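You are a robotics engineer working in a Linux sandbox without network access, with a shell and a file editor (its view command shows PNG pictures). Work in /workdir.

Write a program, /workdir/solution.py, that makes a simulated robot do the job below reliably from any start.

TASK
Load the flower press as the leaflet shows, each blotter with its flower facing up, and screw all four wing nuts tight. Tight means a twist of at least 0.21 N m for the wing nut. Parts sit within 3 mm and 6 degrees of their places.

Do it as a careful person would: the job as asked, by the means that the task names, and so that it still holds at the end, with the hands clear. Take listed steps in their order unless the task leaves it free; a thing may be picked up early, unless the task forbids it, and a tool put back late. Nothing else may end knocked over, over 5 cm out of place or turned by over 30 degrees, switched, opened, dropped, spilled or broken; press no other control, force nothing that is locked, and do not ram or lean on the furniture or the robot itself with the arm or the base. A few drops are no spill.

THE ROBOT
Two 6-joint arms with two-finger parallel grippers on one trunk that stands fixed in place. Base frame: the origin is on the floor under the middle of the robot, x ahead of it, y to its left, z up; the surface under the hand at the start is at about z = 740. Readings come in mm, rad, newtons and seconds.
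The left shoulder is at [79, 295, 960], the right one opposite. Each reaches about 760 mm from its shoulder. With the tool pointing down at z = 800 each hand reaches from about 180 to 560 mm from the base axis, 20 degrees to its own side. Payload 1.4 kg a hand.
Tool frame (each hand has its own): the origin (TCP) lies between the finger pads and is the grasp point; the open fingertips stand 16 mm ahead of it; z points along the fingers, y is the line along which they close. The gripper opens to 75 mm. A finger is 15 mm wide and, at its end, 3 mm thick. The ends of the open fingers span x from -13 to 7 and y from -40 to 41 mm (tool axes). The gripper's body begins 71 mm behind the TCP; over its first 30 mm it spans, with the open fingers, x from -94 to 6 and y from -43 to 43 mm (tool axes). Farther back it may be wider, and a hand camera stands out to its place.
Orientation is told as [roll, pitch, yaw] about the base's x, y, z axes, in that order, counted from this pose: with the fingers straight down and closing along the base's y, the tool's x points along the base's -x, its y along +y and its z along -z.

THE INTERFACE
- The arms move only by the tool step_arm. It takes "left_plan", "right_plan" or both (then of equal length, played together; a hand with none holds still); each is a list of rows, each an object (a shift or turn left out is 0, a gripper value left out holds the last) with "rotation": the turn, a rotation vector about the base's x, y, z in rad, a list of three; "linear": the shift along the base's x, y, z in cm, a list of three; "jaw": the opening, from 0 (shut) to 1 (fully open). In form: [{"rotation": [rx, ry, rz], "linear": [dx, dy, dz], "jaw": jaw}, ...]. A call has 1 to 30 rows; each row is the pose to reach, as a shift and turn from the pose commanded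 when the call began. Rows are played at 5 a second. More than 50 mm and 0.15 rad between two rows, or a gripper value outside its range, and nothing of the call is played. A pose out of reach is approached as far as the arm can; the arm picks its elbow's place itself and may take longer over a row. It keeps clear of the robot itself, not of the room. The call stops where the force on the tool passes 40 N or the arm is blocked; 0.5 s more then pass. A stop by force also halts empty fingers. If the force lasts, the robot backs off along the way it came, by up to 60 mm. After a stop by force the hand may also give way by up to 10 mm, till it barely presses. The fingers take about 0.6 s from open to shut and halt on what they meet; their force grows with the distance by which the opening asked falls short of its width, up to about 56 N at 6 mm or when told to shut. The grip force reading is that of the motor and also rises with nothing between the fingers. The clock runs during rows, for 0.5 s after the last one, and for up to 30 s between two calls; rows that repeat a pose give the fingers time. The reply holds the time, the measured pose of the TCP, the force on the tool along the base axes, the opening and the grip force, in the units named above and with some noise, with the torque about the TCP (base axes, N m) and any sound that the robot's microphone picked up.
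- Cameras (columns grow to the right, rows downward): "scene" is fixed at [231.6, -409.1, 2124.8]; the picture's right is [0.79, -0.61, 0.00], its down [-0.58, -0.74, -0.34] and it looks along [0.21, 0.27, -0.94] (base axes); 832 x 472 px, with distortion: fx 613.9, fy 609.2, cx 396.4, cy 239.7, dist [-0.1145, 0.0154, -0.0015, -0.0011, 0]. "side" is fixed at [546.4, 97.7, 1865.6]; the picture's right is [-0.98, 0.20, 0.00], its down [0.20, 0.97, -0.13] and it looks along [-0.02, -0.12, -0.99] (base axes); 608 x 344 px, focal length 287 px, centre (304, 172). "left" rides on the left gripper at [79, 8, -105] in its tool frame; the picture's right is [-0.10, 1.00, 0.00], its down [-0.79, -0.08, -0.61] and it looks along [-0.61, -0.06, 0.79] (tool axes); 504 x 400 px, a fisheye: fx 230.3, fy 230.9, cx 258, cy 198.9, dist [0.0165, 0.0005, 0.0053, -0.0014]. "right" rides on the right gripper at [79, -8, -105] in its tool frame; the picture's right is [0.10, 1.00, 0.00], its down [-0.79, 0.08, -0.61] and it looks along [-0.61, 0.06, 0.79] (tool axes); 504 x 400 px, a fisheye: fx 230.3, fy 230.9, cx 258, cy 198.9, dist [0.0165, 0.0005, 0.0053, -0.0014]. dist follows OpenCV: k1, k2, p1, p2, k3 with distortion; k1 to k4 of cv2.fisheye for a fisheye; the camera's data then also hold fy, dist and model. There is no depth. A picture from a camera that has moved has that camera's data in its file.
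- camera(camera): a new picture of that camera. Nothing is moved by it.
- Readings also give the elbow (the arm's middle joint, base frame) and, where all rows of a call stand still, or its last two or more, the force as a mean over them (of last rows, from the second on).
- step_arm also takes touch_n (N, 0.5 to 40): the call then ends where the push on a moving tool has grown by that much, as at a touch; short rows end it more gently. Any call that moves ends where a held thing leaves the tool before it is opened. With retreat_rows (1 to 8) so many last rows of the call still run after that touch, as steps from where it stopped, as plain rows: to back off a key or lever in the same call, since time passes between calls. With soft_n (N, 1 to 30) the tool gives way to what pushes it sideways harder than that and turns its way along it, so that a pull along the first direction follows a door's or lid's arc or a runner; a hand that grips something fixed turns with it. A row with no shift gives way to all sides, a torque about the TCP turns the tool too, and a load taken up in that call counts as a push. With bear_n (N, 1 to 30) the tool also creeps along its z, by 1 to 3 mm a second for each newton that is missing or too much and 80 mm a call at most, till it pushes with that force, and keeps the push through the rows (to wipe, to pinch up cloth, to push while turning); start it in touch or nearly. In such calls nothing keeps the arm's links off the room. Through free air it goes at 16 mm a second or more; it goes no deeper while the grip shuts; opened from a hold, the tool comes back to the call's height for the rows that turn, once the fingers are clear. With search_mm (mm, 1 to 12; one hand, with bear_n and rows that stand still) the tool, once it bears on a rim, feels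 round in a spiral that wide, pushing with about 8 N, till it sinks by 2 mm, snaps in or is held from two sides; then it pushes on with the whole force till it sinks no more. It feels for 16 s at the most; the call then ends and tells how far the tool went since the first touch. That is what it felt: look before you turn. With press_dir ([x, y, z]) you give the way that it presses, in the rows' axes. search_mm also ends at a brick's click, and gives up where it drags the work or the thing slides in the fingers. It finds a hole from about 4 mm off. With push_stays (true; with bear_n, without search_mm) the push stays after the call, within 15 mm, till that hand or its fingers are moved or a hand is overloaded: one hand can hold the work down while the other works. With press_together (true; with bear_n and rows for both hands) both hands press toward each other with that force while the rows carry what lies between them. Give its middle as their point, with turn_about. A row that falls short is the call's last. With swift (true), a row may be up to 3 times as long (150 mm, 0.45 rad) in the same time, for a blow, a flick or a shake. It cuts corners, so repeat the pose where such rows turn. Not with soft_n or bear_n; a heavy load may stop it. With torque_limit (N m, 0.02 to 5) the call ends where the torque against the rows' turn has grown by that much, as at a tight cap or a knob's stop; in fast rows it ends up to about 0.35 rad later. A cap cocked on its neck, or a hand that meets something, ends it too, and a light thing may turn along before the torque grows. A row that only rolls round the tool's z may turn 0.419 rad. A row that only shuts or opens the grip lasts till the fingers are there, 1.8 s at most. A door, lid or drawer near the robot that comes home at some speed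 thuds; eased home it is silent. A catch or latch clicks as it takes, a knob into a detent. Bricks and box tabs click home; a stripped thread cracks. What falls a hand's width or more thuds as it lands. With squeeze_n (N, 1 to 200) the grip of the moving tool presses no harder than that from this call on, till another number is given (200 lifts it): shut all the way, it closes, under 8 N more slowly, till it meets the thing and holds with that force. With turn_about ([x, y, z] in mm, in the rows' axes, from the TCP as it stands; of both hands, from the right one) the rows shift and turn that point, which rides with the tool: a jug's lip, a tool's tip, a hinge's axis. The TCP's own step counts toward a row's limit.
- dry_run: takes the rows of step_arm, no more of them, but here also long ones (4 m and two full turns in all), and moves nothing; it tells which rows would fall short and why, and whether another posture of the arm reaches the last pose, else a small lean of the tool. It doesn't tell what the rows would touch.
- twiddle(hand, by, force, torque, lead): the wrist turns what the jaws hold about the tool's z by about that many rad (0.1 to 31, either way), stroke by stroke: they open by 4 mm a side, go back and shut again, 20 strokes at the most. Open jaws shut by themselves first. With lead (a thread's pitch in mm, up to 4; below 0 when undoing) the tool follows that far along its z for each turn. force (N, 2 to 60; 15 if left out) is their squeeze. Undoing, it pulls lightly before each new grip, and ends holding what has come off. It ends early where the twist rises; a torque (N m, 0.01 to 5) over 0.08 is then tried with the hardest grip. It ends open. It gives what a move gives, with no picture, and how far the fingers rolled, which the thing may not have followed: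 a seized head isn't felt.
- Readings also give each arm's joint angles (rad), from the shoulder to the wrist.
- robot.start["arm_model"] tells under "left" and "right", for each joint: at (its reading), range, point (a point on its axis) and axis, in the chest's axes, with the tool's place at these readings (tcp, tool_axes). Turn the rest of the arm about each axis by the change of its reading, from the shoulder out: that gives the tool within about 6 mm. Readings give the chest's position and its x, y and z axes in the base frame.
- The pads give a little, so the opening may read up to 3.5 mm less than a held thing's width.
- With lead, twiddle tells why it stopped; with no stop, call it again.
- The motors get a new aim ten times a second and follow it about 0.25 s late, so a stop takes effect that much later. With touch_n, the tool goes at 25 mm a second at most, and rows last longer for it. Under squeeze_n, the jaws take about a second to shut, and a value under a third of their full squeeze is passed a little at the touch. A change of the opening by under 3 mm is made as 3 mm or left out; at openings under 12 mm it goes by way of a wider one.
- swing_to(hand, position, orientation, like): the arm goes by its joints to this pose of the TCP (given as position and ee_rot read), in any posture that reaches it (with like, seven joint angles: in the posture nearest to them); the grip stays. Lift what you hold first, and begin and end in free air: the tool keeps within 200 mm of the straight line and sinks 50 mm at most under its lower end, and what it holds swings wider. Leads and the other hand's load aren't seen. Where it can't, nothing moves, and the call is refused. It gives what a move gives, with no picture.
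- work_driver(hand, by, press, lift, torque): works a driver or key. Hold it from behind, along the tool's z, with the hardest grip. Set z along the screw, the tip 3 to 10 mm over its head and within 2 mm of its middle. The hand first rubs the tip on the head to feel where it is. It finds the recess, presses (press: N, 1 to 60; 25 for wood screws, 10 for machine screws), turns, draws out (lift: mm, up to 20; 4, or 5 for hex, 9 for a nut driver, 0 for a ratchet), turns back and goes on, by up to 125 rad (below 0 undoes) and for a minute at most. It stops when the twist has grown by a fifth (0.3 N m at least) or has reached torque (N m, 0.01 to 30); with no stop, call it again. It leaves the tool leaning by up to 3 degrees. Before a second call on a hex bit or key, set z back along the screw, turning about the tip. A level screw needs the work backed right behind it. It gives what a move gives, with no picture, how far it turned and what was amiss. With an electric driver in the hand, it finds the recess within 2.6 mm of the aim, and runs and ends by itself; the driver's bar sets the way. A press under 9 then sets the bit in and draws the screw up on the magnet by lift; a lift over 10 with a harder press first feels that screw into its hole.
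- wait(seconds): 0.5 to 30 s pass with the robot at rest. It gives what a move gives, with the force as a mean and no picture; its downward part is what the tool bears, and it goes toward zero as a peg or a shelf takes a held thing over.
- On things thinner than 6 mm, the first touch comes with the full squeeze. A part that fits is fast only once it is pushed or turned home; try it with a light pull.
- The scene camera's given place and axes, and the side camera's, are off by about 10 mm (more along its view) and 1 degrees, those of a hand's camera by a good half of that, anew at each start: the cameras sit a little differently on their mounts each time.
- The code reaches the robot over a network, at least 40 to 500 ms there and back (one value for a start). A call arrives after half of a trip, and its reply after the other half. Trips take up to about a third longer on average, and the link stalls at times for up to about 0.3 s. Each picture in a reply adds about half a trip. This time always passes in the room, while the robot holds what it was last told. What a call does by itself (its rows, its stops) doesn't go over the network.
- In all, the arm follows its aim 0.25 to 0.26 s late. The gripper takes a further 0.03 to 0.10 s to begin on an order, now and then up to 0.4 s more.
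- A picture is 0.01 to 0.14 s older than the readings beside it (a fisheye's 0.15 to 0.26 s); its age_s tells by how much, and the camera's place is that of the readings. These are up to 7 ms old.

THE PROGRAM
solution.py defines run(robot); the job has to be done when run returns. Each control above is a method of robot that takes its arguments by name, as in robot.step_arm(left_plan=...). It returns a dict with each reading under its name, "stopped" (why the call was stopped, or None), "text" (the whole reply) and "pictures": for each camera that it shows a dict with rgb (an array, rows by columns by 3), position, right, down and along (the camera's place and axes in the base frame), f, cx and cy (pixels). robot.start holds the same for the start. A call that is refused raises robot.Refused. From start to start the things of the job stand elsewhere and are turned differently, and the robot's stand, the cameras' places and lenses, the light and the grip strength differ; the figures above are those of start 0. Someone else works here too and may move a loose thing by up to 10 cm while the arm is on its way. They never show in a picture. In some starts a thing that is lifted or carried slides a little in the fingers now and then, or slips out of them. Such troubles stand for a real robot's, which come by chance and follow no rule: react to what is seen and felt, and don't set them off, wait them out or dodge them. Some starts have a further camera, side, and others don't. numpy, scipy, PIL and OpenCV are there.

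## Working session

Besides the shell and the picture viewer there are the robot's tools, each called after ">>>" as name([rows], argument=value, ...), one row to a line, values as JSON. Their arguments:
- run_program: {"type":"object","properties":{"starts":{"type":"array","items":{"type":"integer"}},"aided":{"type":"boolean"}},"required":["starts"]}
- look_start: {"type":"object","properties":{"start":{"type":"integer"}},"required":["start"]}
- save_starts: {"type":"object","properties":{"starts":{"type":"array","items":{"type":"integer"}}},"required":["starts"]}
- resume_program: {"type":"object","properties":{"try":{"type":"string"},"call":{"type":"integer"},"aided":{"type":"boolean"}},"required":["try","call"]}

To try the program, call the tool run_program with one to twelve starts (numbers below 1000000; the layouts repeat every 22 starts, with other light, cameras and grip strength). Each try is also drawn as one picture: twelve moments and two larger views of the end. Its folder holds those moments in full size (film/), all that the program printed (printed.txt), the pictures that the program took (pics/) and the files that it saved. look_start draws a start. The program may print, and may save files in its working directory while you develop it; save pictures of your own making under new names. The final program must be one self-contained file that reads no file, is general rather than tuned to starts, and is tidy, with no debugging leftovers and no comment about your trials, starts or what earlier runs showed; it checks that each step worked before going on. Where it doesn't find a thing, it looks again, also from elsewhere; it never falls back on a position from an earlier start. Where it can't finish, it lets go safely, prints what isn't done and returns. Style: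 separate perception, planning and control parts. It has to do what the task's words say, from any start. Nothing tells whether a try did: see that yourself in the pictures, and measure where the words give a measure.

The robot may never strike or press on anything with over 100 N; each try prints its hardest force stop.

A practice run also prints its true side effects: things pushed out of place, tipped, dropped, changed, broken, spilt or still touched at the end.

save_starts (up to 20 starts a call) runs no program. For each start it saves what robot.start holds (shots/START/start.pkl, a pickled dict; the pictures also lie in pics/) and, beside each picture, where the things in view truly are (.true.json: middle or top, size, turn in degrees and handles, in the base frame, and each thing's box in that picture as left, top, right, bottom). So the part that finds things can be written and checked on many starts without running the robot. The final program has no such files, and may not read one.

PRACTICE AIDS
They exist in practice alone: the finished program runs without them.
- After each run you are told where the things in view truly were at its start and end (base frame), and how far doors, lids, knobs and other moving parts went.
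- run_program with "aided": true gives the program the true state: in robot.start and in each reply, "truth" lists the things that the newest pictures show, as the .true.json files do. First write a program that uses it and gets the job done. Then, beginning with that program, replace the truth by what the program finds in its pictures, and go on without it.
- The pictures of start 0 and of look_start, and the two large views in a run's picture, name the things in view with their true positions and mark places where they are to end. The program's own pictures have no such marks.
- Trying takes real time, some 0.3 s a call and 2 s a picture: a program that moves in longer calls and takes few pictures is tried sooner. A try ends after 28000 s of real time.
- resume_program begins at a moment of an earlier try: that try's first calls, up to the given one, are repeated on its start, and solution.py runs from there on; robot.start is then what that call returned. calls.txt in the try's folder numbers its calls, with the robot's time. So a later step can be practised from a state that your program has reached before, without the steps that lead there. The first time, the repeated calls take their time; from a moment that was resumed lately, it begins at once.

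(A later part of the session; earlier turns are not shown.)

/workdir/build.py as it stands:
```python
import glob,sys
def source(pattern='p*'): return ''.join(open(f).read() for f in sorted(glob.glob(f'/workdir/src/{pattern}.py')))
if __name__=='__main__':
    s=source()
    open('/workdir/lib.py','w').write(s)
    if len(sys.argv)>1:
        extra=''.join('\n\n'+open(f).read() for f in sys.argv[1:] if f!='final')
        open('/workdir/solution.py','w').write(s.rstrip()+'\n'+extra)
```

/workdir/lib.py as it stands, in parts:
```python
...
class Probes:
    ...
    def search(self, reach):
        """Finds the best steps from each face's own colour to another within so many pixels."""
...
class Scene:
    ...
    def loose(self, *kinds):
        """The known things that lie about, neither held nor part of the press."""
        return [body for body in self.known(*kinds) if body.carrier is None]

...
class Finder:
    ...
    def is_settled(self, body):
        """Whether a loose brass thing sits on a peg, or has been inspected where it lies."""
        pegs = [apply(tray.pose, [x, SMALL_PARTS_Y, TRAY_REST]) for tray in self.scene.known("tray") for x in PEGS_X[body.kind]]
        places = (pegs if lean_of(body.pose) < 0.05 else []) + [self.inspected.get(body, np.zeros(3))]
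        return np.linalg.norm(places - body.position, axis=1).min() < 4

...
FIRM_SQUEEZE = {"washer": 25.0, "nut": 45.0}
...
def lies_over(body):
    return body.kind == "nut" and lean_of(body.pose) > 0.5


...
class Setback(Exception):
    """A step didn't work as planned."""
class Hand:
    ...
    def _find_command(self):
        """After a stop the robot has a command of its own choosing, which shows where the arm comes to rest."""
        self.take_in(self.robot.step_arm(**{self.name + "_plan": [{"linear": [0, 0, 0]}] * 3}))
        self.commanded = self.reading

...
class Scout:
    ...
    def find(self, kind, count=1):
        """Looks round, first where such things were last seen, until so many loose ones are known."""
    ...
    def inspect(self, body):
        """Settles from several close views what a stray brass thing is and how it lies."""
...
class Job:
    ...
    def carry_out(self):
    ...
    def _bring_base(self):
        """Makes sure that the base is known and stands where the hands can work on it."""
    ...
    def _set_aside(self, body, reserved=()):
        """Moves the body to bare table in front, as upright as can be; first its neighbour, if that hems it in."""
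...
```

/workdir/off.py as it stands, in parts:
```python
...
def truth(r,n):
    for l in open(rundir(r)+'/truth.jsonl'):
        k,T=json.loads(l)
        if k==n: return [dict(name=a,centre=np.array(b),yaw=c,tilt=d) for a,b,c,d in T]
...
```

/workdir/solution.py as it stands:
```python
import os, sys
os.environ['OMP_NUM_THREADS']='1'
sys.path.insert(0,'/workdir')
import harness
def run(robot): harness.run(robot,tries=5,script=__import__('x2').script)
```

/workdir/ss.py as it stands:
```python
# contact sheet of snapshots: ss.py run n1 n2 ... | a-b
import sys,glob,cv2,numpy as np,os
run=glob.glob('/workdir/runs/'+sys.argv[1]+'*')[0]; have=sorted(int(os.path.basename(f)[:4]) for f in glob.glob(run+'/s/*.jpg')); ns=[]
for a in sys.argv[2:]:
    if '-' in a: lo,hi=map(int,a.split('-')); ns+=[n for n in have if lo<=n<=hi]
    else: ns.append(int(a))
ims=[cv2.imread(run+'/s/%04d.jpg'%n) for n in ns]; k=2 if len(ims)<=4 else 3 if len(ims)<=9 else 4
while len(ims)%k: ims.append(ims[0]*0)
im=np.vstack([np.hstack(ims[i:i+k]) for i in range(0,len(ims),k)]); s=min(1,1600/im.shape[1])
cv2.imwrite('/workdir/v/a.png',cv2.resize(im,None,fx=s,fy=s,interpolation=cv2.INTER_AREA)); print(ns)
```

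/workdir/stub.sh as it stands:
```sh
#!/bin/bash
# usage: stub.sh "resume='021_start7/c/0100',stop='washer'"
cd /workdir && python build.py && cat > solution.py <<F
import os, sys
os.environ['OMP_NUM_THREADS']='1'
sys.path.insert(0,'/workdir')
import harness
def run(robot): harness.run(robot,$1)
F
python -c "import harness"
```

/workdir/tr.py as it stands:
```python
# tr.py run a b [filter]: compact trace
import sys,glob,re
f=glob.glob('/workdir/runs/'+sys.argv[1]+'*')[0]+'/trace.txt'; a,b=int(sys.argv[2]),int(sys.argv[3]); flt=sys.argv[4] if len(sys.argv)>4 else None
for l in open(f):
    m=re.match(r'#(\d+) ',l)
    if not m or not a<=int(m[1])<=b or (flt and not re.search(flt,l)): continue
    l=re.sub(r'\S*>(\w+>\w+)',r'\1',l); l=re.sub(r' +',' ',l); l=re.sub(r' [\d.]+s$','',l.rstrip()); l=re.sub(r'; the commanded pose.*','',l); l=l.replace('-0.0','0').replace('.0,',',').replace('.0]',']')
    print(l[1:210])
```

>>> run_program(starts=[0,2,4,11,13,18], aided=true)

```text
start 0: the program ran to its end; ended at 75 s after 37 calls; force stops 0; side effects: none; picture: runs/025_start0/film.png
truly, at the start (base frame, mm): press base middle [537.0, 3.0, 774.0], turned -89.0 degrees; felt pad middle [538.0, 443.0, 756.0], turned -90.0 degrees; pink flower blotter middle [538.0, -331.0, 755.0], turned -90.0 degrees; felt pad middle [538.0, 377.0, 756.0], turned -90.0 degrees; yellow flower blotter middle [538.0, -265.0, 755.0], turned -90.0 degrees; press board middle [538.0, 179.0, 759.0], turned -90.0 degrees; felt pad middle [538.0, 311.0, 756.0], turned -90.0 degrees; blue flower blotter middle [538.0, -463.0, 755.0], turned -90.0 degrees; felt pad middle [538.0, 245.0, 756.0], turned -90.0 degrees; purple flower blotter middle [538.0, -397.0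, 755.0], turned -90.0 degrees; press board middle [538.0, -199.0, 759.0], turned -90.0 degrees; brass washer middle [518.0, 124.0, 754.0], turned -90.0 degrees; brass washer middle [558.0, 124.0, 754.0], turned -90.0 degrees; brass washer middle [518.0, -144.0, 754.0], turned -90.0 degrees; brass washer middle [558.0, -144.0, 754.0], turned -90.0 degrees; wing nut middle [478.0, 124.0, 753.0], turned -90.0 degrees
truly, at the end (base frame, mm): press base middle [537.0, 3.0, 774.0], turned -89.0 degrees; felt pad middle [538.0, 443.0, 756.0], turned -90.0 degrees; pink flower blotter middle [538.0, -331.0, 755.0], turned -90.0 degrees; felt pad middle [538.0, 377.0, 756.0], turned -90.0 degrees; yellow flower blotter middle [538.0, -265.0, 755.0], turned -90.0 degrees; press board middle [538.0, 179.0, 759.0], turned -90.0 degrees; felt pad middle [538.0, 311.0, 756.0], turned -90.0 degrees; blue flower blotter middle [538.0, -463.0, 755.0], turned -90.0 degrees; felt pad middle [538.0, 245.0, 756.0], turned -90.0 degrees; purple flower blotter middle [538.0, -397.0, 755.0], turned -90.0 degrees; press board middle [538.0, -199.0, 759.0], turned -90.0 degrees; brass washer middle [518.0, 124.0, 754.0], turned -90.0 degrees; brass washer middle [558.0, 124.0, 754.0], turned -90.0 degrees; brass washer middle [518.0, -144.0, 754.0], turned -90.0 degrees; brass washer middle [558.0, -144.0, 754.0], turned -90.0 degrees; wing nut middle [478.0, 124.0, 753.0], turned -90.0 degrees
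Traceback (most recent call last):
  File "/workdir/harness.py", line 102, in run
    if cfg.get('script'): cfg['script'](JOB,R,log)
                          ~~~~~~~~~~~~~^^^^^^^^^^^
  File "/workdir/x2.py", line 14, in script
    job.carry_out()
    ~~~~~~~~~~~~~^^
  File "/workdir/lib.py", line 2090, in carry_out
    self.to_do.pop(0)
    ~~~~~~~~~~~~~~^^^
  File "/workdir/harness.py", line 81, in pop
    r=list.pop(self,i); checkpoint(); return r
                        ~~~~~~~~~~^^
  File "/workdir/harness.py", line 87, in checkpoint
    pickle.dump((R.n,j),open('c/%04d.pkl'%R.n,'wb')); j.troubles=tr
    ~~~~~~~~~~~^^^^^^^^^^^^^^^^^^^^^^^^^^^^^^^^^^^^^
AttributeError: Can't get local object 'script.<locals>.righting'

calls 37 clock 75 real 73

start 2: the program ran to its end; ended at 75 s after 38 calls; force stops 0; side effects: none; picture: runs/025_start2/film.png
truly, at the start (base frame, mm): press base middle [537.0, -55.0, 774.0], turned -93.0 degrees; felt pad middle [538.0, 393.0, 756.0], turned -90.0 degrees; pink flower blotter middle [543.0, -381.0, 755.0], turned -84.0 degrees; felt pad middle [538.0, 327.0, 756.0], turned -90.0 degrees; yellow flower blotter middle [536.0, -316.0, 755.0], turned -84.0 degrees; press board middle [538.0, 129.0, 759.0], turned -90.0 degrees; felt pad middle [538.0, 261.0, 756.0], turned -90.0 degrees; blue flower blotter middle [558.0, -513.0, 755.0], turned -84.0 degrees; felt pad middle [538.0, 195.0, 756.0], turned -90.0 degrees; purple flower blotter middle [551.0, -447.0, 755.0], turned -84.0 degrees; press board middle [528.0, -250.0, 759.0], turned -84.0 degrees; brass washer middle [518.0, 74.0, 754.0], turned -90.0 degrees; brass washer middle [558.0, 74.0, 754.0], turned -90.0 degrees; brass washer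 middle [502.0, -198.0, 754.0], turned -84.0 degrees; brass washer middle [542.0, -193.0, 754.0], turned -84.0 degrees; wing nut middle [478.0, 74.0, 753.0], turned -90.0 degrees
truly, at the end (base frame, mm): press base middle [537.0, -55.0, 774.0], turned -93.0 degrees; felt pad middle [538.0, 393.0, 756.0], turned -90.0 degrees; pink flower blotter middle [543.0, -381.0, 755.0], turned -84.0 degrees; felt pad middle [538.0, 327.0, 756.0], turned -90.0 degrees; yellow flower blotter middle [536.0, -316.0, 755.0], turned -84.0 degrees; press board middle [538.0, 129.0, 759.0], turned -90.0 degrees; felt pad middle [538.0, 261.0, 756.0], turned -90.0 degrees; blue flower blotter middle [558.0, -513.0, 755.0], turned -84.0 degrees; felt pad middle [538.0, 195.0, 756.0], turned -90.0 degrees; purple flower blotter middle [551.0, -447.0, 755.0], turned -84.0 degrees; press board middle [528.0, -250.0, 759.0], turned -84.0 degrees; brass washer middle [518.0, 74.0, 754.0], turned -90.0 degrees; brass washer middle [558.0, 74.0, 754.0], turned -90.0 degrees; brass washer middle [502.0, -198.0, 754.0], turned -84.0 degrees; brass washer middle [542.0, -193.0, 754.0], turned -84.0 degrees; wing nut middle [478.0, 74.0, 753.0], turned -90.0 degrees
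Traceback (most recent call last):
  File "/workdir/harness.py", line 102, in run
    if cfg.get('script'): cfg['script'](JOB,R,log)
                          ~~~~~~~~~~~~~^^^^^^^^^^^
  File "/workdir/x2.py", line 14, in script
    job.carry_out()
    ~~~~~~~~~~~~~^^
  File "/workdir/lib.py", line 2090, in carry_out
    self.to_do.pop(0)
    ~~~~~~~~~~~~~~^^^
  File "/workdir/harness.py", line 81, in pop
    r=list.pop(self,i); checkpoint(); return r
                        ~~~~~~~~~~^^
  File "/workdir/harness.py", line 87, in checkpoint
    pickle.dump((R.n,j),open('c/%04d.pkl'%R.n,'wb')); j.troubles=tr
    ~~~~~~~~~~~^^^^^^^^^^^^^^^^^^^^^^^^^^^^^^^^^^^^^
AttributeError: Can't get local object 'script.<locals>.righting'

calls 38 clock 74 real 69

start 4: the program ran to its end; ended at 86 s after 37 calls; force stops 0; side effects: none; picture: runs/025_start4/film.png
truly, at the start (base frame, mm): press base middle [537.0, -7.0, 774.0], turned -82.0 degrees; felt pad middle [488.0, 444.0, 756.0], turned -90.0 degrees; pink flower blotter middle [488.0, -331.0, 755.0], turned -90.0 degrees; felt pad middle [488.0, 378.0, 756.0], turned -90.0 degrees; yellow flower blotter middle [488.0, -265.0, 755.0], turned -90.0 degrees; press board middle [488.0, 180.0, 759.0], turned -90.0 degrees; felt pad middle [488.0, 312.0, 756.0], turned -90.0 degrees; blue flower blotter middle [488.0, -463.0, 755.0], turned -90.0 degrees; felt pad middle [488.0, 246.0, 756.0], turned -90.0 degrees; purple flower blotter middle [488.0, -397.0, 755.0], turned -90.0 degrees; press board middle [488.0, -199.0, 759.0], turned -90.0 degrees; brass washer middle [468.0, 125.0, 754.0], turned -90.0 degrees; brass washer middle [508.0, 125.0, 754.0], turned -90.0 degrees; brass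 washer middle [468.0, -144.0, 754.0], turned -90.0 degrees; brass washer middle [508.0, -144.0, 754.0], turned -90.0 degrees; wing nut middle [540.0, 113.0, 751.0], turned 127.0 degrees
truly, at the end (base frame, mm): press base middle [537.0, -7.0, 774.0], turned -82.0 degrees; felt pad middle [488.0, 444.0, 756.0], turned -90.0 degrees; pink flower blotter middle [488.0, -331.0, 755.0], turned -90.0 degrees; felt pad middle [488.0, 378.0, 756.0], turned -90.0 degrees; yellow flower blotter middle [488.0, -265.0, 755.0], turned -90.0 degrees; press board middle [488.0, 180.0, 759.0], turned -90.0 degrees; felt pad middle [488.0, 312.0, 756.0], turned -90.0 degrees; blue flower blotter middle [488.0, -463.0, 755.0], turned -90.0 degrees; felt pad middle [488.0, 246.0, 756.0], turned -90.0 degrees; purple flower blotter middle [488.0, -397.0, 755.0], turned -90.0 degrees; press board middle [488.0, -199.0, 759.0], turned -90.0 degrees; brass washer middle [468.0, 125.0, 754.0], turned -90.0 degrees; brass washer middle [508.0, 125.0, 754.0], turned -90.0 degrees; brass washer middle [468.0, -144.0, 754.0], turned -90.0 degrees; brass washer middle [508.0, -144.0, 754.0], turned -90.0 degrees; wing nut middle [540.0, 113.0, 751.0], turned 127.0 degrees
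Traceback (most recent call last):
  File "/workdir/harness.py", line 102, in run
    if cfg.get('script'): cfg['script'](JOB,R,log)
                          ~~~~~~~~~~~~~^^^^^^^^^^^
  File "/workdir/x2.py", line 14, in script
    job.carry_out()
    ~~~~~~~~~~~~~^^
  File "/workdir/lib.py", line 2090, in carry_out
    self.to_do.pop(0)
    ~~~~~~~~~~~~~~^^^
  File "/workdir/harness.py", line 81, in pop
    r=list.pop(self,i); checkpoint(); return r
                        ~~~~~~~~~~^^
  File "/workdir/harness.py", line 87, in checkpoint
    pickle.dump((R.n,j),open('c/%04d.pkl'%R.n,'wb')); j.troubles=tr
    ~~~~~~~~~~~^^^^^^^^^^^^^^^^^^^^^^^^^^^^^^^^^^^^^
AttributeError: Can't get local object 'script.<locals>.righting'

calls 37 clock 85 real 79

start 11: the program ran to its end; ended at 93 s after 46 calls; force stops 0; side effects: none; picture: runs/025_start11/film.png
truly, at the start (base frame, mm): press base middle [476.0, 141.0, 774.0], turned -91.0 degrees; felt pad middle [438.0, 593.0, 756.0], turned -90.0 degrees; pink flower blotter middle [438.0, -181.0, 755.0], turned -90.0 degrees; felt pad middle [438.0, 527.0, 756.0], turned -90.0 degrees; yellow flower blotter middle [438.0, -116.0, 755.0], turned -90.0 degrees; press board middle [438.0, 329.0, 759.0], turned -90.0 degrees; felt pad middle [438.0, 461.0, 756.0], turned -90.0 degrees; blue flower blotter middle [438.0, -314.0, 755.0], turned -90.0 degrees; felt pad middle [438.0, 395.0, 756.0], turned -90.0 degrees; purple flower blotter middle [438.0, -247.0, 755.0], turned -90.0 degrees; press board middle [438.0, -50.0, 759.0], turned -90.0 degrees; brass washer middle [418.0, 274.0, 754.0], turned -90.0 degrees; brass washer middle [458.0, 274.0, 754.0], turned -90.0 degrees; brass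 washer middle [418.0, 5.0, 754.0], turned -90.0 degrees; brass washer middle [458.0, 5.0, 754.0], turned -90.0 degrees; wing nut middle [340.0, 324.0, 746.0], turned -85.0 degrees
truly, at the end (base frame, mm): press base middle [476.0, 141.0, 774.0], turned -91.0 degrees; felt pad middle [438.0, 593.0, 756.0], turned -90.0 degrees; pink flower blotter middle [438.0, -181.0, 755.0], turned -90.0 degrees; felt pad middle [438.0, 527.0, 756.0], turned -90.0 degrees; yellow flower blotter middle [438.0, -116.0, 755.0], turned -90.0 degrees; press board middle [438.0, 329.0, 759.0], turned -90.0 degrees; felt pad middle [438.0, 461.0, 756.0], turned -90.0 degrees; blue flower blotter middle [438.0, -314.0, 755.0], turned -90.0 degrees; felt pad middle [438.0, 395.0, 756.0], turned -90.0 degrees; purple flower blotter middle [438.0, -247.0, 755.0], turned -90.0 degrees; press board middle [438.0, -50.0, 759.0], turned -90.0 degrees; brass washer middle [418.0, 274.0, 754.0], turned -90.0 degrees; brass washer middle [458.0, 274.0, 754.0], turned -90.0 degrees; brass washer middle [418.0, 5.0, 754.0], turned -90.0 degrees; brass washer middle [458.0, 5.0, 754.0], turned -90.0 degrees; wing nut middle [340.0, 324.0, 746.0], turned -85.0 degrees
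Traceback (most recent call last):
  File "/workdir/harness.py", line 102, in run
    if cfg.get('script'): cfg['script'](JOB,R,log)
                          ~~~~~~~~~~~~~^^^^^^^^^^^
  File "/workdir/x2.py", line 14, in script
    job.carry_out()
    ~~~~~~~~~~~~~^^
  File "/workdir/lib.py", line 2090, in carry_out
    self.to_do.pop(0)
    ~~~~~~~~~~~~~~^^^
  File "/workdir/harness.py", line 81, in pop
    r=list.pop(self,i); checkpoint(); return r
                        ~~~~~~~~~~^^
  File "/workdir/harness.py", line 87, in checkpoint
    pickle.dump((R.n,j),open('c/%04d.pkl'%R.n,'wb')); j.troubles=tr
    ~~~~~~~~~~~^^^^^^^^^^^^^^^^^^^^^^^^^^^^^^^^^^^^^
AttributeError: Can't get local object 'script.<locals>.righting'

calls 46 clock 92 real 86

start 13: the program ran to its end; ended at 68 s after 36 calls; force stops 0; side effects: none; picture: runs/025_start13/film.png
truly, at the start (base frame, mm): press base middle [556.0, 80.0, 774.0], turned -90.0 degrees; felt pad middle [538.0, 543.0, 756.0], turned -90.0 degrees; pink flower blotter middle [538.0, -232.0, 755.0], turned -90.0 degrees; felt pad middle [538.0, 477.0, 756.0], turned -90.0 degrees; yellow flower blotter middle [538.0, -166.0, 755.0], turned -90.0 degrees; press board middle [538.0, 279.0, 759.0], turned -90.0 degrees; felt pad middle [538.0, 411.0, 756.0], turned -90.0 degrees; blue flower blotter middle [538.0, -363.0, 755.0], turned -90.0 degrees; felt pad middle [538.0, 345.0, 756.0], turned -90.0 degrees; purple flower blotter middle [538.0, -298.0, 755.0], turned -90.0 degrees; press board middle [541.0, -54.0, 759.0], turned -83.0 degrees; brass washer middle [518.0, 224.0, 754.0], turned -90.0 degrees; brass washer middle [558.0, 224.0, 754.0], turned -90.0 degrees; wing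 nut middle [478.0, 224.0, 753.0], turned -90.0 degrees; wing nut middle [598.0, 224.0, 753.0], turned -90.0 degrees; wing nut middle [435.0, -23.0, 746.0], turned 68.0 degrees
truly, at the end (base frame, mm): press base middle [556.0, 80.0, 774.0], turned -90.0 degrees; felt pad middle [538.0, 543.0, 756.0], turned -90.0 degrees; pink flower blotter middle [538.0, -232.0, 755.0], turned -90.0 degrees; felt pad middle [538.0, 477.0, 756.0], turned -90.0 degrees; yellow flower blotter middle [538.0, -166.0, 755.0], turned -90.0 degrees; press board middle [538.0, 279.0, 759.0], turned -90.0 degrees; felt pad middle [538.0, 411.0, 756.0], turned -90.0 degrees; blue flower blotter middle [538.0, -363.0, 755.0], turned -90.0 degrees; felt pad middle [538.0, 345.0, 756.0], turned -90.0 degrees; purple flower blotter middle [538.0, -298.0, 755.0], turned -90.0 degrees; press board middle [541.0, -54.0, 759.0], turned -83.0 degrees; brass washer middle [518.0, 224.0, 754.0], turned -90.0 degrees; brass washer middle [558.0, 224.0, 754.0], turned -90.0 degrees; wing nut middle [478.0, 224.0, 753.0], turned -90.0 degrees; wing nut middle [598.0, 224.0, 753.0], turned -90.0 degrees; wing nut middle [435.0, -23.0, 746.0], turned 68.0 degrees
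Traceback (most recent call last):
  File "/workdir/harness.py", line 102, in run
    if cfg.get('script'): cfg['script'](JOB,R,log)
                          ~~~~~~~~~~~~~^^^^^^^^^^^
  File "/workdir/x2.py", line 14, in script
    job.carry_out()
    ~~~~~~~~~~~~~^^
  File "/workdir/lib.py", line 2090, in carry_out
    self.to_do.pop(0)
    ~~~~~~~~~~~~~~^^^
  File "/workdir/harness.py", line 81, in pop
    r=list.pop(self,i); checkpoint(); return r
                        ~~~~~~~~~~^^
  File "/workdir/harness.py", line 87, in checkpoint
    pickle.dump((R.n,j),open('c/%04d.pkl'%R.n,'wb')); j.troubles=tr
    ~~~~~~~~~~~^^^^^^^^^^^^^^^^^^^^^^^^^^^^^^^^^^^^^
AttributeError: Can't get local object 'script.<locals>.righting'

calls 36 clock 67 real 67

start 18: the program ran to its end; ended at 71 s after 36 calls; force stops 0; side effects: none; picture: runs/025_start18/film.png
truly, at the start (base frame, mm): press base middle [539.0, 87.0, 774.0], turned -89.0 degrees; felt pad middle [538.0, 543.0, 756.0], turned -90.0 degrees; pink flower blotter middle [535.0, -231.0, 755.0], turned -85.0 degrees; felt pad middle [538.0, 477.0, 756.0], turned -90.0 degrees; yellow flower blotter middle [530.0, -166.0, 755.0], turned -85.0 degrees; press board middle [538.0, 279.0, 759.0], turned -90.0 degrees; felt pad middle [538.0, 411.0, 756.0], turned -90.0 degrees; blue flower blotter middle [547.0, -363.0, 755.0], turned -85.0 degrees; felt pad middle [538.0, 345.0, 756.0], turned -90.0 degrees; purple flower blotter middle [541.0, -297.0, 755.0], turned -85.0 degrees; press board middle [524.0, -100.0, 759.0], turned -85.0 degrees; brass washer middle [518.0, 224.0, 754.0], turned -90.0 degrees; brass washer middle [558.0, 224.0, 754.0], turned -90.0 degrees; brass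 washer middle [499.0, -47.0, 754.0], turned -85.0 degrees; brass washer middle [539.0, -43.0, 754.0], turned -85.0 degrees; wing nut middle [464.0, 208.0, 751.0], turned -100.0 degrees
truly, at the end (base frame, mm): press base middle [539.0, 87.0, 774.0], turned -89.0 degrees; felt pad middle [538.0, 543.0, 756.0], turned -90.0 degrees; pink flower blotter middle [535.0, -231.0, 755.0], turned -85.0 degrees; felt pad middle [538.0, 477.0, 756.0], turned -90.0 degrees; yellow flower blotter middle [530.0, -166.0, 755.0], turned -85.0 degrees; press board middle [538.0, 279.0, 759.0], turned -90.0 degrees; felt pad middle [538.0, 411.0, 756.0], turned -90.0 degrees; blue flower blotter middle [547.0, -363.0, 755.0], turned -85.0 degrees; felt pad middle [538.0, 345.0, 756.0], turned -90.0 degrees; purple flower blotter middle [541.0, -297.0, 755.0], turned -85.0 degrees; press board middle [524.0, -100.0, 759.0], turned -85.0 degrees; brass washer middle [518.0, 224.0, 754.0], turned -90.0 degrees; brass washer middle [558.0, 224.0, 754.0], turned -90.0 degrees; brass washer middle [499.0, -47.0, 754.0], turned -85.0 degrees; brass washer middle [539.0, -43.0, 754.0], turned -85.0 degrees; wing nut middle [464.0, 208.0, 751.0], turned -100.0 degrees
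Traceback (most recent call last):
  File "/workdir/harness.py", line 102, in run
    if cfg.get('script'): cfg['script'](JOB,R,log)
                          ~~~~~~~~~~~~~^^^^^^^^^^^
  File "/workdir/x2.py", line 14, in script
    job.carry_out()
    ~~~~~~~~~~~~~^^
  File "/workdir/lib.py", line 2090, in carry_out
    self.to_do.pop(0)
    ~~~~~~~~~~~~~~^^^
  File "/workdir/harness.py", line 81, in pop
    r=list.pop(self,i); checkpoint(); return r
                        ~~~~~~~~~~^^
  File "/workdir/harness.py", line 87, in checkpoint
    pickle.dump((R.n,j),open('c/%04d.pkl'%R.n,'wb')); j.troubles=tr
    ~~~~~~~~~~~^^^^^^^^^^^^^^^^^^^^^^^^^^^^^^^^^^^^^
AttributeError: Can't get local object 'script.<locals>.righting'

calls 36 clock 70 real 68
```

```bash
cd /workdir && rm -rf runs/025_* runs/02[23]_*/c runs/02[23]_*/s; cat > x2.py <<'E'
from dev import *
def righting(job):
    sc=job.scene
    for _ in range(14):
        job._bring_base(); job.scout.find('nut',4)
        todo=[b for b in sc.loose('nut') if not job.finder.is_settled(b)]
        if todo: job.scout.inspect(todo[0]); continue
        todo=[b for b in sc.loose('nut') if lies_over(b)]
        if not todo: return
        job._set_aside(todo[0])
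    raise Setback('too long')
def script(job,R,log):
    job.to_do.insert(1,('right nuts',functools.partial(righting,job)))
    job.carry_out()
E
./stub.sh "tries=4,script=__import__('x2').script"
```

```text
(no output)
```

>>> run_program(starts=[0,2,4,11,13,7], aided=true)

```text
start 0: the program ran to its end; ended at 354 s after 156 calls; force stops 0; side effects: none; picture: runs/026_start0/film.png
truly, at the start (base frame, mm): press base middle [537.0, 3.0, 774.0], turned -89.0 degrees; felt pad middle [538.0, 443.0, 756.0], turned -90.0 degrees; pink flower blotter middle [538.0, -331.0, 755.0], turned -90.0 degrees; felt pad middle [538.0, 377.0, 756.0], turned -90.0 degrees; yellow flower blotter middle [538.0, -265.0, 755.0], turned -90.0 degrees; press board middle [538.0, 179.0, 759.0], turned -90.0 degrees; felt pad middle [538.0, 311.0, 756.0], turned -90.0 degrees; blue flower blotter middle [538.0, -463.0, 755.0], turned -90.0 degrees; felt pad middle [538.0, 245.0, 756.0], turned -90.0 degrees; purple flower blotter middle [538.0, -397.0, 755.0], turned -90.0 degrees; press board middle [538.0, -199.0, 759.0], turned -90.0 degrees; brass washer middle [518.0, 124.0, 754.0], turned -90.0 degrees; brass washer middle [558.0, 124.0, 754.0], turned -90.0 degrees; brass washer middle [518.0, -144.0, 754.0], turned -90.0 degrees; brass washer middle [558.0, -144.0, 754.0], turned -90.0 degrees; wing nut middle [478.0, 124.0, 753.0], turned -90.0 degrees
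truly, at the end (base frame, mm): press base middle [334.0, 4.0, 774.0], turned -90.0 degrees; felt pad middle [538.0, 443.0, 756.0], turned -90.0 degrees; pink flower blotter middle [537.0, -333.0, 755.0], turned -90.0 degrees; felt pad middle [538.0, 377.0, 756.0], turned -90.0 degrees; yellow flower blotter middle [536.0, -267.0, 755.0], turned -90.0 degrees; press board middle [538.0, 179.0, 759.0], turned -90.0 degrees; felt pad middle [538.0, 311.0, 756.0], turned -90.0 degrees; blue flower blotter middle [538.0, -465.0, 755.0], turned -90.0 degrees; felt pad middle [538.0, 245.0, 756.0], turned -90.0 degrees; purple flower blotter middle [537.0, -399.0, 755.0], turned -90.0 degrees; press board middle [536.0, -201.0, 759.0], turned -90.0 degrees; brass washer middle [518.0, 124.0, 754.0], turned -90.0 degrees; brass washer middle [558.0, 124.0, 754.0], turned -90.0 degrees; brass washer middle [515.0, -152.0, 752.0], turned -95.0 degrees; brass washer middle [544.0, -145.0, 752.0], turned -52.0 degrees; wing nut middle [478.0, 124.0, 753.0], turned -90.0 degrees
While trying to right nuts: the fingers don't get round the nut.
While trying to right nuts: there is no way to take the nut.
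While trying to right nuts: the nut lies otherwise than planned for.
While trying to right nuts: the nut isn't where it was seen.
Not done: right nuts.
calls 156 clock 353 real 362

start 2: the program ran to its end; ended at 2762 s after 1300 calls; force stops 0; side effects: none; picture: runs/026_start2/film.png
truly, at the start (base frame, mm): press base middle [537.0, -55.0, 774.0], turned -93.0 degrees; felt pad middle [538.0, 393.0, 756.0], turned -90.0 degrees; pink flower blotter middle [543.0, -381.0, 755.0], turned -84.0 degrees; felt pad middle [538.0, 327.0, 756.0], turned -90.0 degrees; yellow flower blotter middle [536.0, -316.0, 755.0], turned -84.0 degrees; press board middle [538.0, 129.0, 759.0], turned -90.0 degrees; felt pad middle [538.0, 261.0, 756.0], turned -90.0 degrees; blue flower blotter middle [558.0, -513.0, 755.0], turned -84.0 degrees; felt pad middle [538.0, 195.0, 756.0], turned -90.0 degrees; purple flower blotter middle [551.0, -447.0, 755.0], turned -84.0 degrees; press board middle [528.0, -250.0, 759.0], turned -84.0 degrees; brass washer middle [518.0, 74.0, 754.0], turned -90.0 degrees; brass washer middle [558.0, 74.0, 754.0], turned -90.0 degrees; brass washer middle [502.0, -198.0, 754.0], turned -84.0 degrees; brass washer middle [542.0, -193.0, 754.0], turned -84.0 degrees; wing nut middle [478.0, 74.0, 753.0], turned -90.0 degrees
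truly, at the end (base frame, mm): press base middle [333.0, 6.0, 774.0], turned -90.0 degrees; felt pad middle [538.0, 393.0, 756.0], turned -90.0 degrees; pink flower blotter middle [543.0, -381.0, 755.0], turned -84.0 degrees; felt pad middle [538.0, 327.0, 756.0], turned -90.0 degrees; yellow flower blotter middle [536.0, -316.0, 755.0], turned -84.0 degrees; press board middle [507.0, 206.0, 766.0], turned -52.0 degrees; felt pad middle [538.0, 260.0, 759.0], turned -89.0 degrees; blue flower blotter middle [558.0, -513.0, 755.0], turned -84.0 degrees; felt pad middle [550.0, 220.0, 759.0], turned -84.0 degrees; purple flower blotter middle [551.0, -447.0, 755.0], turned -84.0 degrees; press board middle [528.0, -250.0, 759.0], turned -84.0 degrees; brass washer middle [518.0, 75.0, 754.0], turned -90.0 degrees; brass washer middle [558.0, 74.0, 754.0], turned -90.0 degrees; brass washer middle [502.0, -198.0, 754.0], turned -84.0 degrees; brass washer middle [542.0, -193.0, 754.0], turned -84.0 degrees; wing nut middle [478.0, 75.0, 753.0], turned -90.0 degrees
While trying to right nuts: too long.
While trying to right nuts: too long.
While trying to right nuts: too long.
While trying to right nuts: too long.
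Not done: right nuts.
calls 1300 clock 2761 real 2966

start 4: the program ran to its end; ended at 1898 s after 741 calls; force stops 0; side effects: none; picture: runs/026_start4/film.png
truly, at the start (base frame, mm): press base middle [537.0, -7.0, 774.0], turned -82.0 degrees; felt pad middle [488.0, 444.0, 756.0], turned -90.0 degrees; pink flower blotter middle [488.0, -331.0, 755.0], turned -90.0 degrees; felt pad middle [488.0, 378.0, 756.0], turned -90.0 degrees; yellow flower blotter middle [488.0, -265.0, 755.0], turned -90.0 degrees; press board middle [488.0, 180.0, 759.0], turned -90.0 degrees; felt pad middle [488.0, 312.0, 756.0], turned -90.0 degrees; blue flower blotter middle [488.0, -463.0, 755.0], turned -90.0 degrees; felt pad middle [488.0, 246.0, 756.0], turned -90.0 degrees; purple flower blotter middle [488.0, -397.0, 755.0], turned -90.0 degrees; press board middle [488.0, -199.0, 759.0], turned -90.0 degrees; brass washer middle [468.0, 125.0, 754.0], turned -90.0 degrees; brass washer middle [508.0, 125.0, 754.0], turned -90.0 degrees; brass washer middle [468.0, -144.0, 754.0], turned -90.0 degrees; brass washer middle [508.0, -144.0, 754.0], turned -90.0 degrees; wing nut middle [540.0, 113.0, 751.0], turned 127.0 degrees
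truly, at the end (base frame, mm): press base middle [328.0, 1.0, 774.0], turned -92.0 degrees; felt pad middle [330.0, 45.0, 775.0], turned -92.0 degrees; pink flower blotter middle [331.0, 45.0, 770.0], turned -92.0 degrees; felt pad middle [328.0, -44.0, 765.0], turned -92.0 degrees; yellow flower blotter middle [488.0, -265.0, 755.0], turned -90.0 degrees; press board middle [469.0, 183.0, 756.0], turned -92.0 degrees; felt pad middle [331.0, 44.0, 765.0], turned -92.0 degrees; blue flower blotter middle [327.0, -43.0, 770.0], turned -92.0 degrees; felt pad middle [474.0, 233.0, 756.0], turned -95.0 degrees; purple flower blotter middle [488.0, -397.0, 755.0], turned -90.0 degrees; press board middle [488.0, -199.0, 759.0], turned -90.0 degrees; brass washer middle [443.0, 124.0, 746.0], turned -95.0 degrees; brass washer middle [482.0, 119.0, 746.0], turned -96.0 degrees; brass washer middle [468.0, -144.0, 754.0], turned -90.0 degrees; brass washer middle [508.0, -144.0, 754.0], turned -90.0 degrees; wing nut middle [508.0, 96.0, 753.0], turned 95.0 degrees
While trying to right nuts: the left hand stopped in row 11 (left hand): the held thing left the tool.
While trying to right nuts: too long.
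While trying to right nuts: the nut isn't where it was seen.
While trying to put the right felt on: there is no way to take the felt.
While trying to put the right felt on: there is no way to take the felt.
While trying to put the right felt on: there is no way to take the felt.
While trying to put the right felt on: there is no way to take the felt.
Not done: put the right felt on.
calls 741 clock 1898 real 2024

start 11: the program ran to its end; ended at 386 s after 178 calls; force stops 0; side effects: none; picture: runs/026_start11/film.png
truly, at the start (base frame, mm): press base middle [476.0, 141.0, 774.0], turned -91.0 degrees; felt pad middle [438.0, 593.0, 756.0], turned -90.0 degrees; pink flower blotter middle [438.0, -181.0, 755.0], turned -90.0 degrees; felt pad middle [438.0, 527.0, 756.0], turned -90.0 degrees; yellow flower blotter middle [438.0, -116.0, 755.0], turned -90.0 degrees; press board middle [438.0, 329.0, 759.0], turned -90.0 degrees; felt pad middle [438.0, 461.0, 756.0], turned -90.0 degrees; blue flower blotter middle [438.0, -314.0, 755.0], turned -90.0 degrees; felt pad middle [438.0, 395.0, 756.0], turned -90.0 degrees; purple flower blotter middle [438.0, -247.0, 755.0], turned -90.0 degrees; press board middle [438.0, -50.0, 759.0], turned -90.0 degrees; brass washer middle [418.0, 274.0, 754.0], turned -90.0 degrees; brass washer middle [458.0, 274.0, 754.0], turned -90.0 degrees; brass washer middle [418.0, 5.0, 754.0], turned -90.0 degrees; brass washer middle [458.0, 5.0, 754.0], turned -90.0 degrees; wing nut middle [340.0, 324.0, 746.0], turned -85.0 degrees
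truly, at the end (base frame, mm): press base middle [322.0, 128.0, 774.0], turned -89.0 degrees; felt pad middle [438.0, 594.0, 756.0], turned -90.0 degrees; pink flower blotter middle [438.0, -182.0, 755.0], turned -90.0 degrees; felt pad middle [438.0, 528.0, 756.0], turned -90.0 degrees; yellow flower blotter middle [438.0, -116.0, 755.0], turned -90.0 degrees; press board middle [438.0, 330.0, 759.0], turned -90.0 degrees; felt pad middle [438.0, 462.0, 756.0], turned -90.0 degrees; blue flower blotter middle [438.0, -314.0, 755.0], turned -90.0 degrees; felt pad middle [438.0, 396.0, 756.0], turned -90.0 degrees; purple flower blotter middle [438.0, -248.0, 755.0], turned -90.0 degrees; press board middle [438.0, -54.0, 759.0], turned -90.0 degrees; brass washer middle [418.0, 275.0, 754.0], turned -90.0 degrees; brass washer middle [458.0, 275.0, 754.0], turned -90.0 degrees; brass washer middle [418.0, 5.0, 754.0], turned -90.0 degrees; brass washer middle [458.0, 5.0, 754.0], turned -90.0 degrees; wing nut middle [340.0, 324.0, 746.0], turned -85.0 degrees
While trying to right nuts: the nut isn't where it was seen.
While trying to right nuts: the nut isn't where it was seen.
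While trying to right nuts: the left hand stopped in row 2 (left hand): the held thing left the tool.
While trying to right nuts: the nut isn't where it should be.
Not done: right nuts.
calls 178 clock 385 real 360

start 13: the program ran to its end; ended at 242 s after 117 calls; force stops 0; side effects: none; picture: runs/026_start13/film.png
truly, at the start (base frame, mm): press base middle [556.0, 80.0, 774.0], turned -90.0 degrees; felt pad middle [538.0, 543.0, 756.0], turned -90.0 degrees; pink flower blotter middle [538.0, -232.0, 755.0], turned -90.0 degrees; felt pad middle [538.0, 477.0, 756.0], turned -90.0 degrees; yellow flower blotter middle [538.0, -166.0, 755.0], turned -90.0 degrees; press board middle [538.0, 279.0, 759.0], turned -90.0 degrees; felt pad middle [538.0, 411.0, 756.0], turned -90.0 degrees; blue flower blotter middle [538.0, -363.0, 755.0], turned -90.0 degrees; felt pad middle [538.0, 345.0, 756.0], turned -90.0 degrees; purple flower blotter middle [538.0, -298.0, 755.0], turned -90.0 degrees; press board middle [541.0, -54.0, 759.0], turned -83.0 degrees; brass washer middle [518.0, 224.0, 754.0], turned -90.0 degrees; brass washer middle [558.0, 224.0, 754.0], turned -90.0 degrees; wing nut middle [478.0, 224.0, 753.0], turned -90.0 degrees; wing nut middle [598.0, 224.0, 753.0], turned -90.0 degrees; wing nut middle [435.0, -23.0, 746.0], turned 68.0 degrees
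truly, at the end (base frame, mm): press base middle [334.0, -5.0, 774.0], turned -90.0 degrees; felt pad middle [538.0, 543.0, 756.0], turned -90.0 degrees; pink flower blotter middle [350.0, -211.0, 742.0], turned -91.0 degrees; felt pad middle [538.0, 477.0, 756.0], turned -90.0 degrees; yellow flower blotter middle [538.0, -166.0, 755.0], turned -90.0 degrees; press board middle [538.0, 279.0, 759.0], turned -90.0 degrees; felt pad middle [538.0, 411.0, 756.0], turned -90.0 degrees; blue flower blotter middle [538.0, -363.0, 755.0], turned -90.0 degrees; felt pad middle [538.0, 345.0, 756.0], turned -90.0 degrees; purple flower blotter middle [320.0, -137.0, 742.0], turned -90.0 degrees; press board middle [541.0, -54.0, 759.0], turned -83.0 degrees; brass washer middle [518.0, 224.0, 754.0], turned -90.0 degrees; brass washer middle [558.0, 224.0, 754.0], turned -90.0 degrees; wing nut middle [478.0, 224.0, 753.0], turned -90.0 degrees; wing nut middle [598.0, 224.0, 753.0], turned -90.0 degrees; wing nut middle [435.0, -23.0, 746.0], turned 68.0 degrees
While trying to right nuts: there is no way to take the nut.
While trying to right nuts: there is no way to take the nut.
While trying to right nuts: there is no way to take the nut.
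While trying to right nuts: there is no way to take the nut.
Not done: right nuts.
calls 117 clock 242 real 257

start 7: the program ran to its end; ended at 2384 s after 1285 calls; force stops 0; side effects: none; picture: runs/026_start7/film.png
truly, at the start (base frame, mm): press base middle [529.0, -58.0, 774.0], turned -94.0 degrees; felt pad middle [538.0, 393.0, 756.0], turned -90.0 degrees; pink flower blotter middle [520.0, -375.0, 755.0], turned -91.0 degrees; felt pad middle [538.0, 327.0, 756.0], turned -90.0 degrees; yellow flower blotter middle [521.0, -309.0, 755.0], turned -91.0 degrees; press board middle [538.0, 129.0, 759.0], turned -90.0 degrees; felt pad middle [538.0, 261.0, 756.0], turned -90.0 degrees; blue flower blotter middle [517.0, -507.0, 755.0], turned -91.0 degrees; felt pad middle [538.0, 195.0, 756.0], turned -90.0 degrees; purple flower blotter middle [518.0, -441.0, 755.0], turned -91.0 degrees; press board middle [523.0, -243.0, 759.0], turned -91.0 degrees; brass washer middle [518.0, 74.0, 754.0], turned -90.0 degrees; brass washer middle [558.0, 74.0, 754.0], turned -90.0 degrees; brass washer middle [504.0, -187.0, 754.0], turned -91.0 degrees; brass washer middle [544.0, -188.0, 754.0], turned -91.0 degrees; wing nut middle [478.0, 74.0, 753.0], turned -90.0 degrees
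truly, at the end (base frame, mm): press base middle [505.0, -54.0, 774.0], turned -90.0 degrees; felt pad middle [505.0, -99.0, 775.0], turned -89.0 degrees; pink flower blotter middle [505.0, -11.0, 770.0], turned -90.0 degrees; felt pad middle [504.0, -10.0, 775.0], turned -90.0 degrees; yellow flower blotter middle [505.0, -11.0, 780.0], turned -90.0 degrees; press board middle [506.0, -9.0, 788.0], turned -90.0 degrees; felt pad middle [504.0, -99.0, 765.0], turned -90.0 degrees; blue flower blotter middle [505.0, -100.0, 770.0], turned -90.0 degrees; felt pad middle [504.0, -11.0, 765.0], turned -90.0 degrees; purple flower blotter middle [504.0, -100.0, 780.0], turned -89.0 degrees; press board middle [505.0, -100.0, 788.0], turned -90.0 degrees; brass washer middle [563.0, -9.0, 794.0], turned -118.0 degrees; brass washer middle [447.0, -10.0, 794.0], turned -179.0 degrees; brass washer middle [563.0, -99.0, 794.0], turned -93.0 degrees; brass washer middle [447.0, -100.0, 794.0], turned -114.0 degrees; wing nut middle [563.0, -10.0, 803.0], turned 63.0 degrees
While trying to put the left pink on: the right hand stopped in row 11 (right hand): the held thing left the tool.
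While trying to put the left board on: the board isn't where it should be.
The press is loaded and all four wing nuts are tight.
calls 1285 clock 2383 real 6723
```

```bash
cd /workdir; grep -E "STEP|SETBACK" runs/026_start7/trace.txt | cut -c1-120 | awk '/STEP/{printf "%s %s %s;", $1,$3, $NF; next}{print "\n" $0}' | tail -2; echo; python - <<'E'
import re
cur=''
for l in open('runs/026_start7/trace.txt'):
    if 'STEP' in l: print(cur) if 'tighten' in cur else 0; cur=l.strip()+': '
    m=re.search(r'mv (.) \d+ (\[.*?\]) w(\S+) F (\S+) T(\S+) .*tighten>(\w+)',l)
    if m and m[6]=='_turn_in_place': cur+='%d '%(100*float(m[5]))
    if m and m[6]=='set_opening': cur+='w%s '%m[3]
    if m and m[6]=='shift': cur+='F%s '%m[4]
E
python - <<'E'
from off import *
o=None
for l in open('runs/026_start7/truth.jsonl'):
    n,T=json.loads(l)
    if n>930:
        t=[(x[1][2],x[2]) for x in T if 'nut' in x[0] and x[1][0]>360 and x[1][1]>20]; b=[(x[1][:2],x[2]) for x in T if 'base' in x[0]]
        if t and b and (t,b[0][1])!=o: print(n,t[0],b[0],end='; '); o=(t,b[0][1])
E
```

```text
#292 SETBACK the board isn't where it should be _load>thread>gaps
#333 put t=625;#357 put t=670;#386 put t=720;#413 put t=765;#436 put t=806;#463 put t=854;#489 run t=899;#561 put t=1049;#585 run t=1091;#658 put t=1246;#683 run t=1288;#756 put t=1443;#782 run t=1486;#854 tighten t=1633;#890 tighten t=1697;#945 tighten t=1791;#1030 tighten t=1937;#1131 retighten t=2109;#1196 retighten t=2226;#1218 retighten t=2265;#1240 retighten t=2308;#1262 slide t=2343;
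#854 STEP tighten the far left nut t=1633: 0 w11.7 F[4,-3,14] 5 5 9 10 10 -6 -2 8 14 13 16 18 13 25 28 28 34 -4 F[-2,5,0] w34.0 F[0,0,0] 
#890 STEP tighten the near left nut t=1697: -1 w11.7 F[0,-2,18] 6 7 -1 6 6 6 9 -1 5 7 5 3 4 4 3 10 7 9 2 -3 F[-1,-1,1] w33.6 F[-0,1,-1] -1 w11.7 F[-0,4,18] 9 0 -1 -9 15 51 3 F[1,1,0] w34.3 F[0,1,-1] 
#945 STEP tighten the far right nut t=1791: 2 w11.7 F[2,2,13] 8 7 15 13 9 3 6 6 7 8 11 7 7 4 4 7 2 6 10 11 12 7 5 5 4 2 0 0 4 3 9 0 6 0 3 3 2 3 4 5 9 5 5 2 12 5 -12 F[-2,-1,-0] w34.3 F[-1,1,-1] 2 w11.7 F[1,3,14] 17 11 4 -3 4 36 -6 F[-5,-3,-0] w34.0 F[0,0,-2] 
#1030 STEP tighten the near right nut t=1937: 3 w11.7 F[-1,3,18] 7 8 4 10 6 7 11 12 11 2 -2 5 3 8 7 5 10 6 9 4 4 11 10 9 3 10 2 6 4 3 4 4 4 10 6 3 6 8 1 5 0 0 3 -11 F[-0,0,0] w34.3 F[1,-0,-1] 1 w11.7 F[-3,-1,18] 11 14 12 7 11 4 8 3 5 1 7 5 8 9 4 8 14 7 10 11 10 7 10 22 71 26 F[-4,-2,-0] w34.3 F[1,1,-1] 
#1131 STEP retighten the far left nut t=2109: 5 w11.7 F[-2,3,12] 8 7 1 -9 10 2 6 5 4 6 -1 7 6 1 3 7 8 6 4 4 5 6 5 5 7 7 1 8 12 12 15 6 7 8 4 7 5 9 6 8 8 6 7 7 8 4 5 15 59 13 F[-3,0,0] w34.3 F[1,-1,-1] 
#1196 STEP retighten the near left nut t=2226: 3 w11.7 F[-1,3,18] 9 3 1 -2 24 45 4 F[0,1,-1] w34.3 F[0,1,-1] 
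#1218 STEP retighten the far right nut t=2265: 1 w11.7 F[-1,-1,13] 12 10 -2 -1 21 62 26 F[-5,-4,0] w34.3 F[1,1,-0] 
#1240 STEP retighten the near right nut t=2308: 5 w11.7 F[0,0,16] 10 6 -5 -4 23 56 23 F[-1,0,-0] w34.3 F[-0,1,-0] 
940 (803.0, -125.0) ([341.0, 5.0], -92.0); 1006 (803.0, -126.0) ([341.0, -1.0], -93.0); 1191 (803.0, 59.0) ([342.0, -1.0], -93.0); 1196 (803.0, 60.0) ([342.0, -1.0], -93.0); 1213 (803.0, 59.0) ([341.0, -1.0], -93.0); 1257 (803.0, 59.0) ([341.0, 0.0], -94.0); 
```

```bash
cd /workdir && for s in 0 11 13; do echo == $s; python tr.py 026_start$s 37 400 'PICK|SETB|look.*(\+nut|-nut)' | cut -c1-130; done; python ss.py 026_start0 55-90
```

```text
== 0
60 PICK nut [635,-125,745] lean123 R pitch0.60 along0 depth1.1 slack13 width31.0 padx3.5 head0.80
71 SETBACK the fingers don't get round the nut _set_aside>pick
81 PICK nut [596,-149,753] lean0 R pitch0.42 along0 depth5.7 slack13 width31.0 padx0.0 head1.06
112 SETBACK there is no way to take the nut _set_aside
117 look r find>look_at +nut[613,-120,751] | inn1.1/0.4 A83WWN
123 PICK nut [613,-120,750] lean122 R pitch-0.48 along0 depth2.5 slack13 width31.0 padx-3.5 head2.38
126 SETBACK the nut lies otherwise than planned for pick>check
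129 PICK nut [613,-120,750] lean127 R pitch0.60 along0 depth7.5 slack13 width23.5 padx3.5 head1.06
151 SETBACK the nut isn't where it was seen _set_aside>inspect
== 11
38 look l survey>look_at +nut[520,273,751] +nut[348,321,746] +washer[426,271,754] +washer[466,270,754] | bas0.77 inn0.7/0.2 A87WWN
43 look r survey>look_at +nut[519,42,746] +washer[465,1,754] +washer[425,1,754] | bas0.72 inn7.3/0.4 A80WWN
46 look l survey>look_at +nut[374,6,751] | bas0.65 inn2.7/0.4 A81N
52 PICK nut [519,42,746] lean92 R pitch0.60 along0 depth4.7 slack13 width31.0 padx3.5 head1.58
116 SETBACK the nut isn't where it was seen inspect
131 look l find>look_at +nut[294,-31,748] | bas0.67 inn0.2/0.1 A86N
137 SETBACK the nut isn't where it was seen inspect
152 look l find>look_at +nut[294,-31,748] | bas0.70 inn0.5/0.0 A86N
158 PICK nut [520,273,752] lean90 L pitch0.00 along0 depth2.7 slack13 width31.0 padx0.0 head-0.34
167 SETBACK the left hand stopped in row 2 (left hand): the held thing left the tool pick>set_opening
170 PICK nut [519,271,751] lean93 L pitch0.00 along0 depth2.4 slack13 width29.9 padx0.0 head-0.22
173 SETBACK the nut isn't where it should be pick>check
== 13
71 PICK purple [539,-296,755] lean0 R pitch0.12 along0 depth5.5 slack13 width46.0 padx0.0 head0.00
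89 PICK pink [539,-229,755] lean0 R pitch0.12 along0 depth5.5 slack13 width46.0 padx0.0 head0.00
106 SETBACK there is no way to take the nut _set_aside
111 look r find>look_at +nut[633,-277,746] | nut0.45 inn1.4/0.1 A79BN
111 SETBACK there is no way to take the nut _set_aside
113 look r find>look_at +nut[633,-277,746] | nut0.42 inn0.4/0.0 A79N
113 SETBACK there is no way to take the nut _set_aside
115 look r find>look_at +nut[632,-278,746] | nut0.41 inn0.1/0.0 A79BN
115 SETBACK there is no way to take the nut _set_aside
[56, 58, 60, 62, 64, 67, 77, 79, 81, 83, 85, 89]
```

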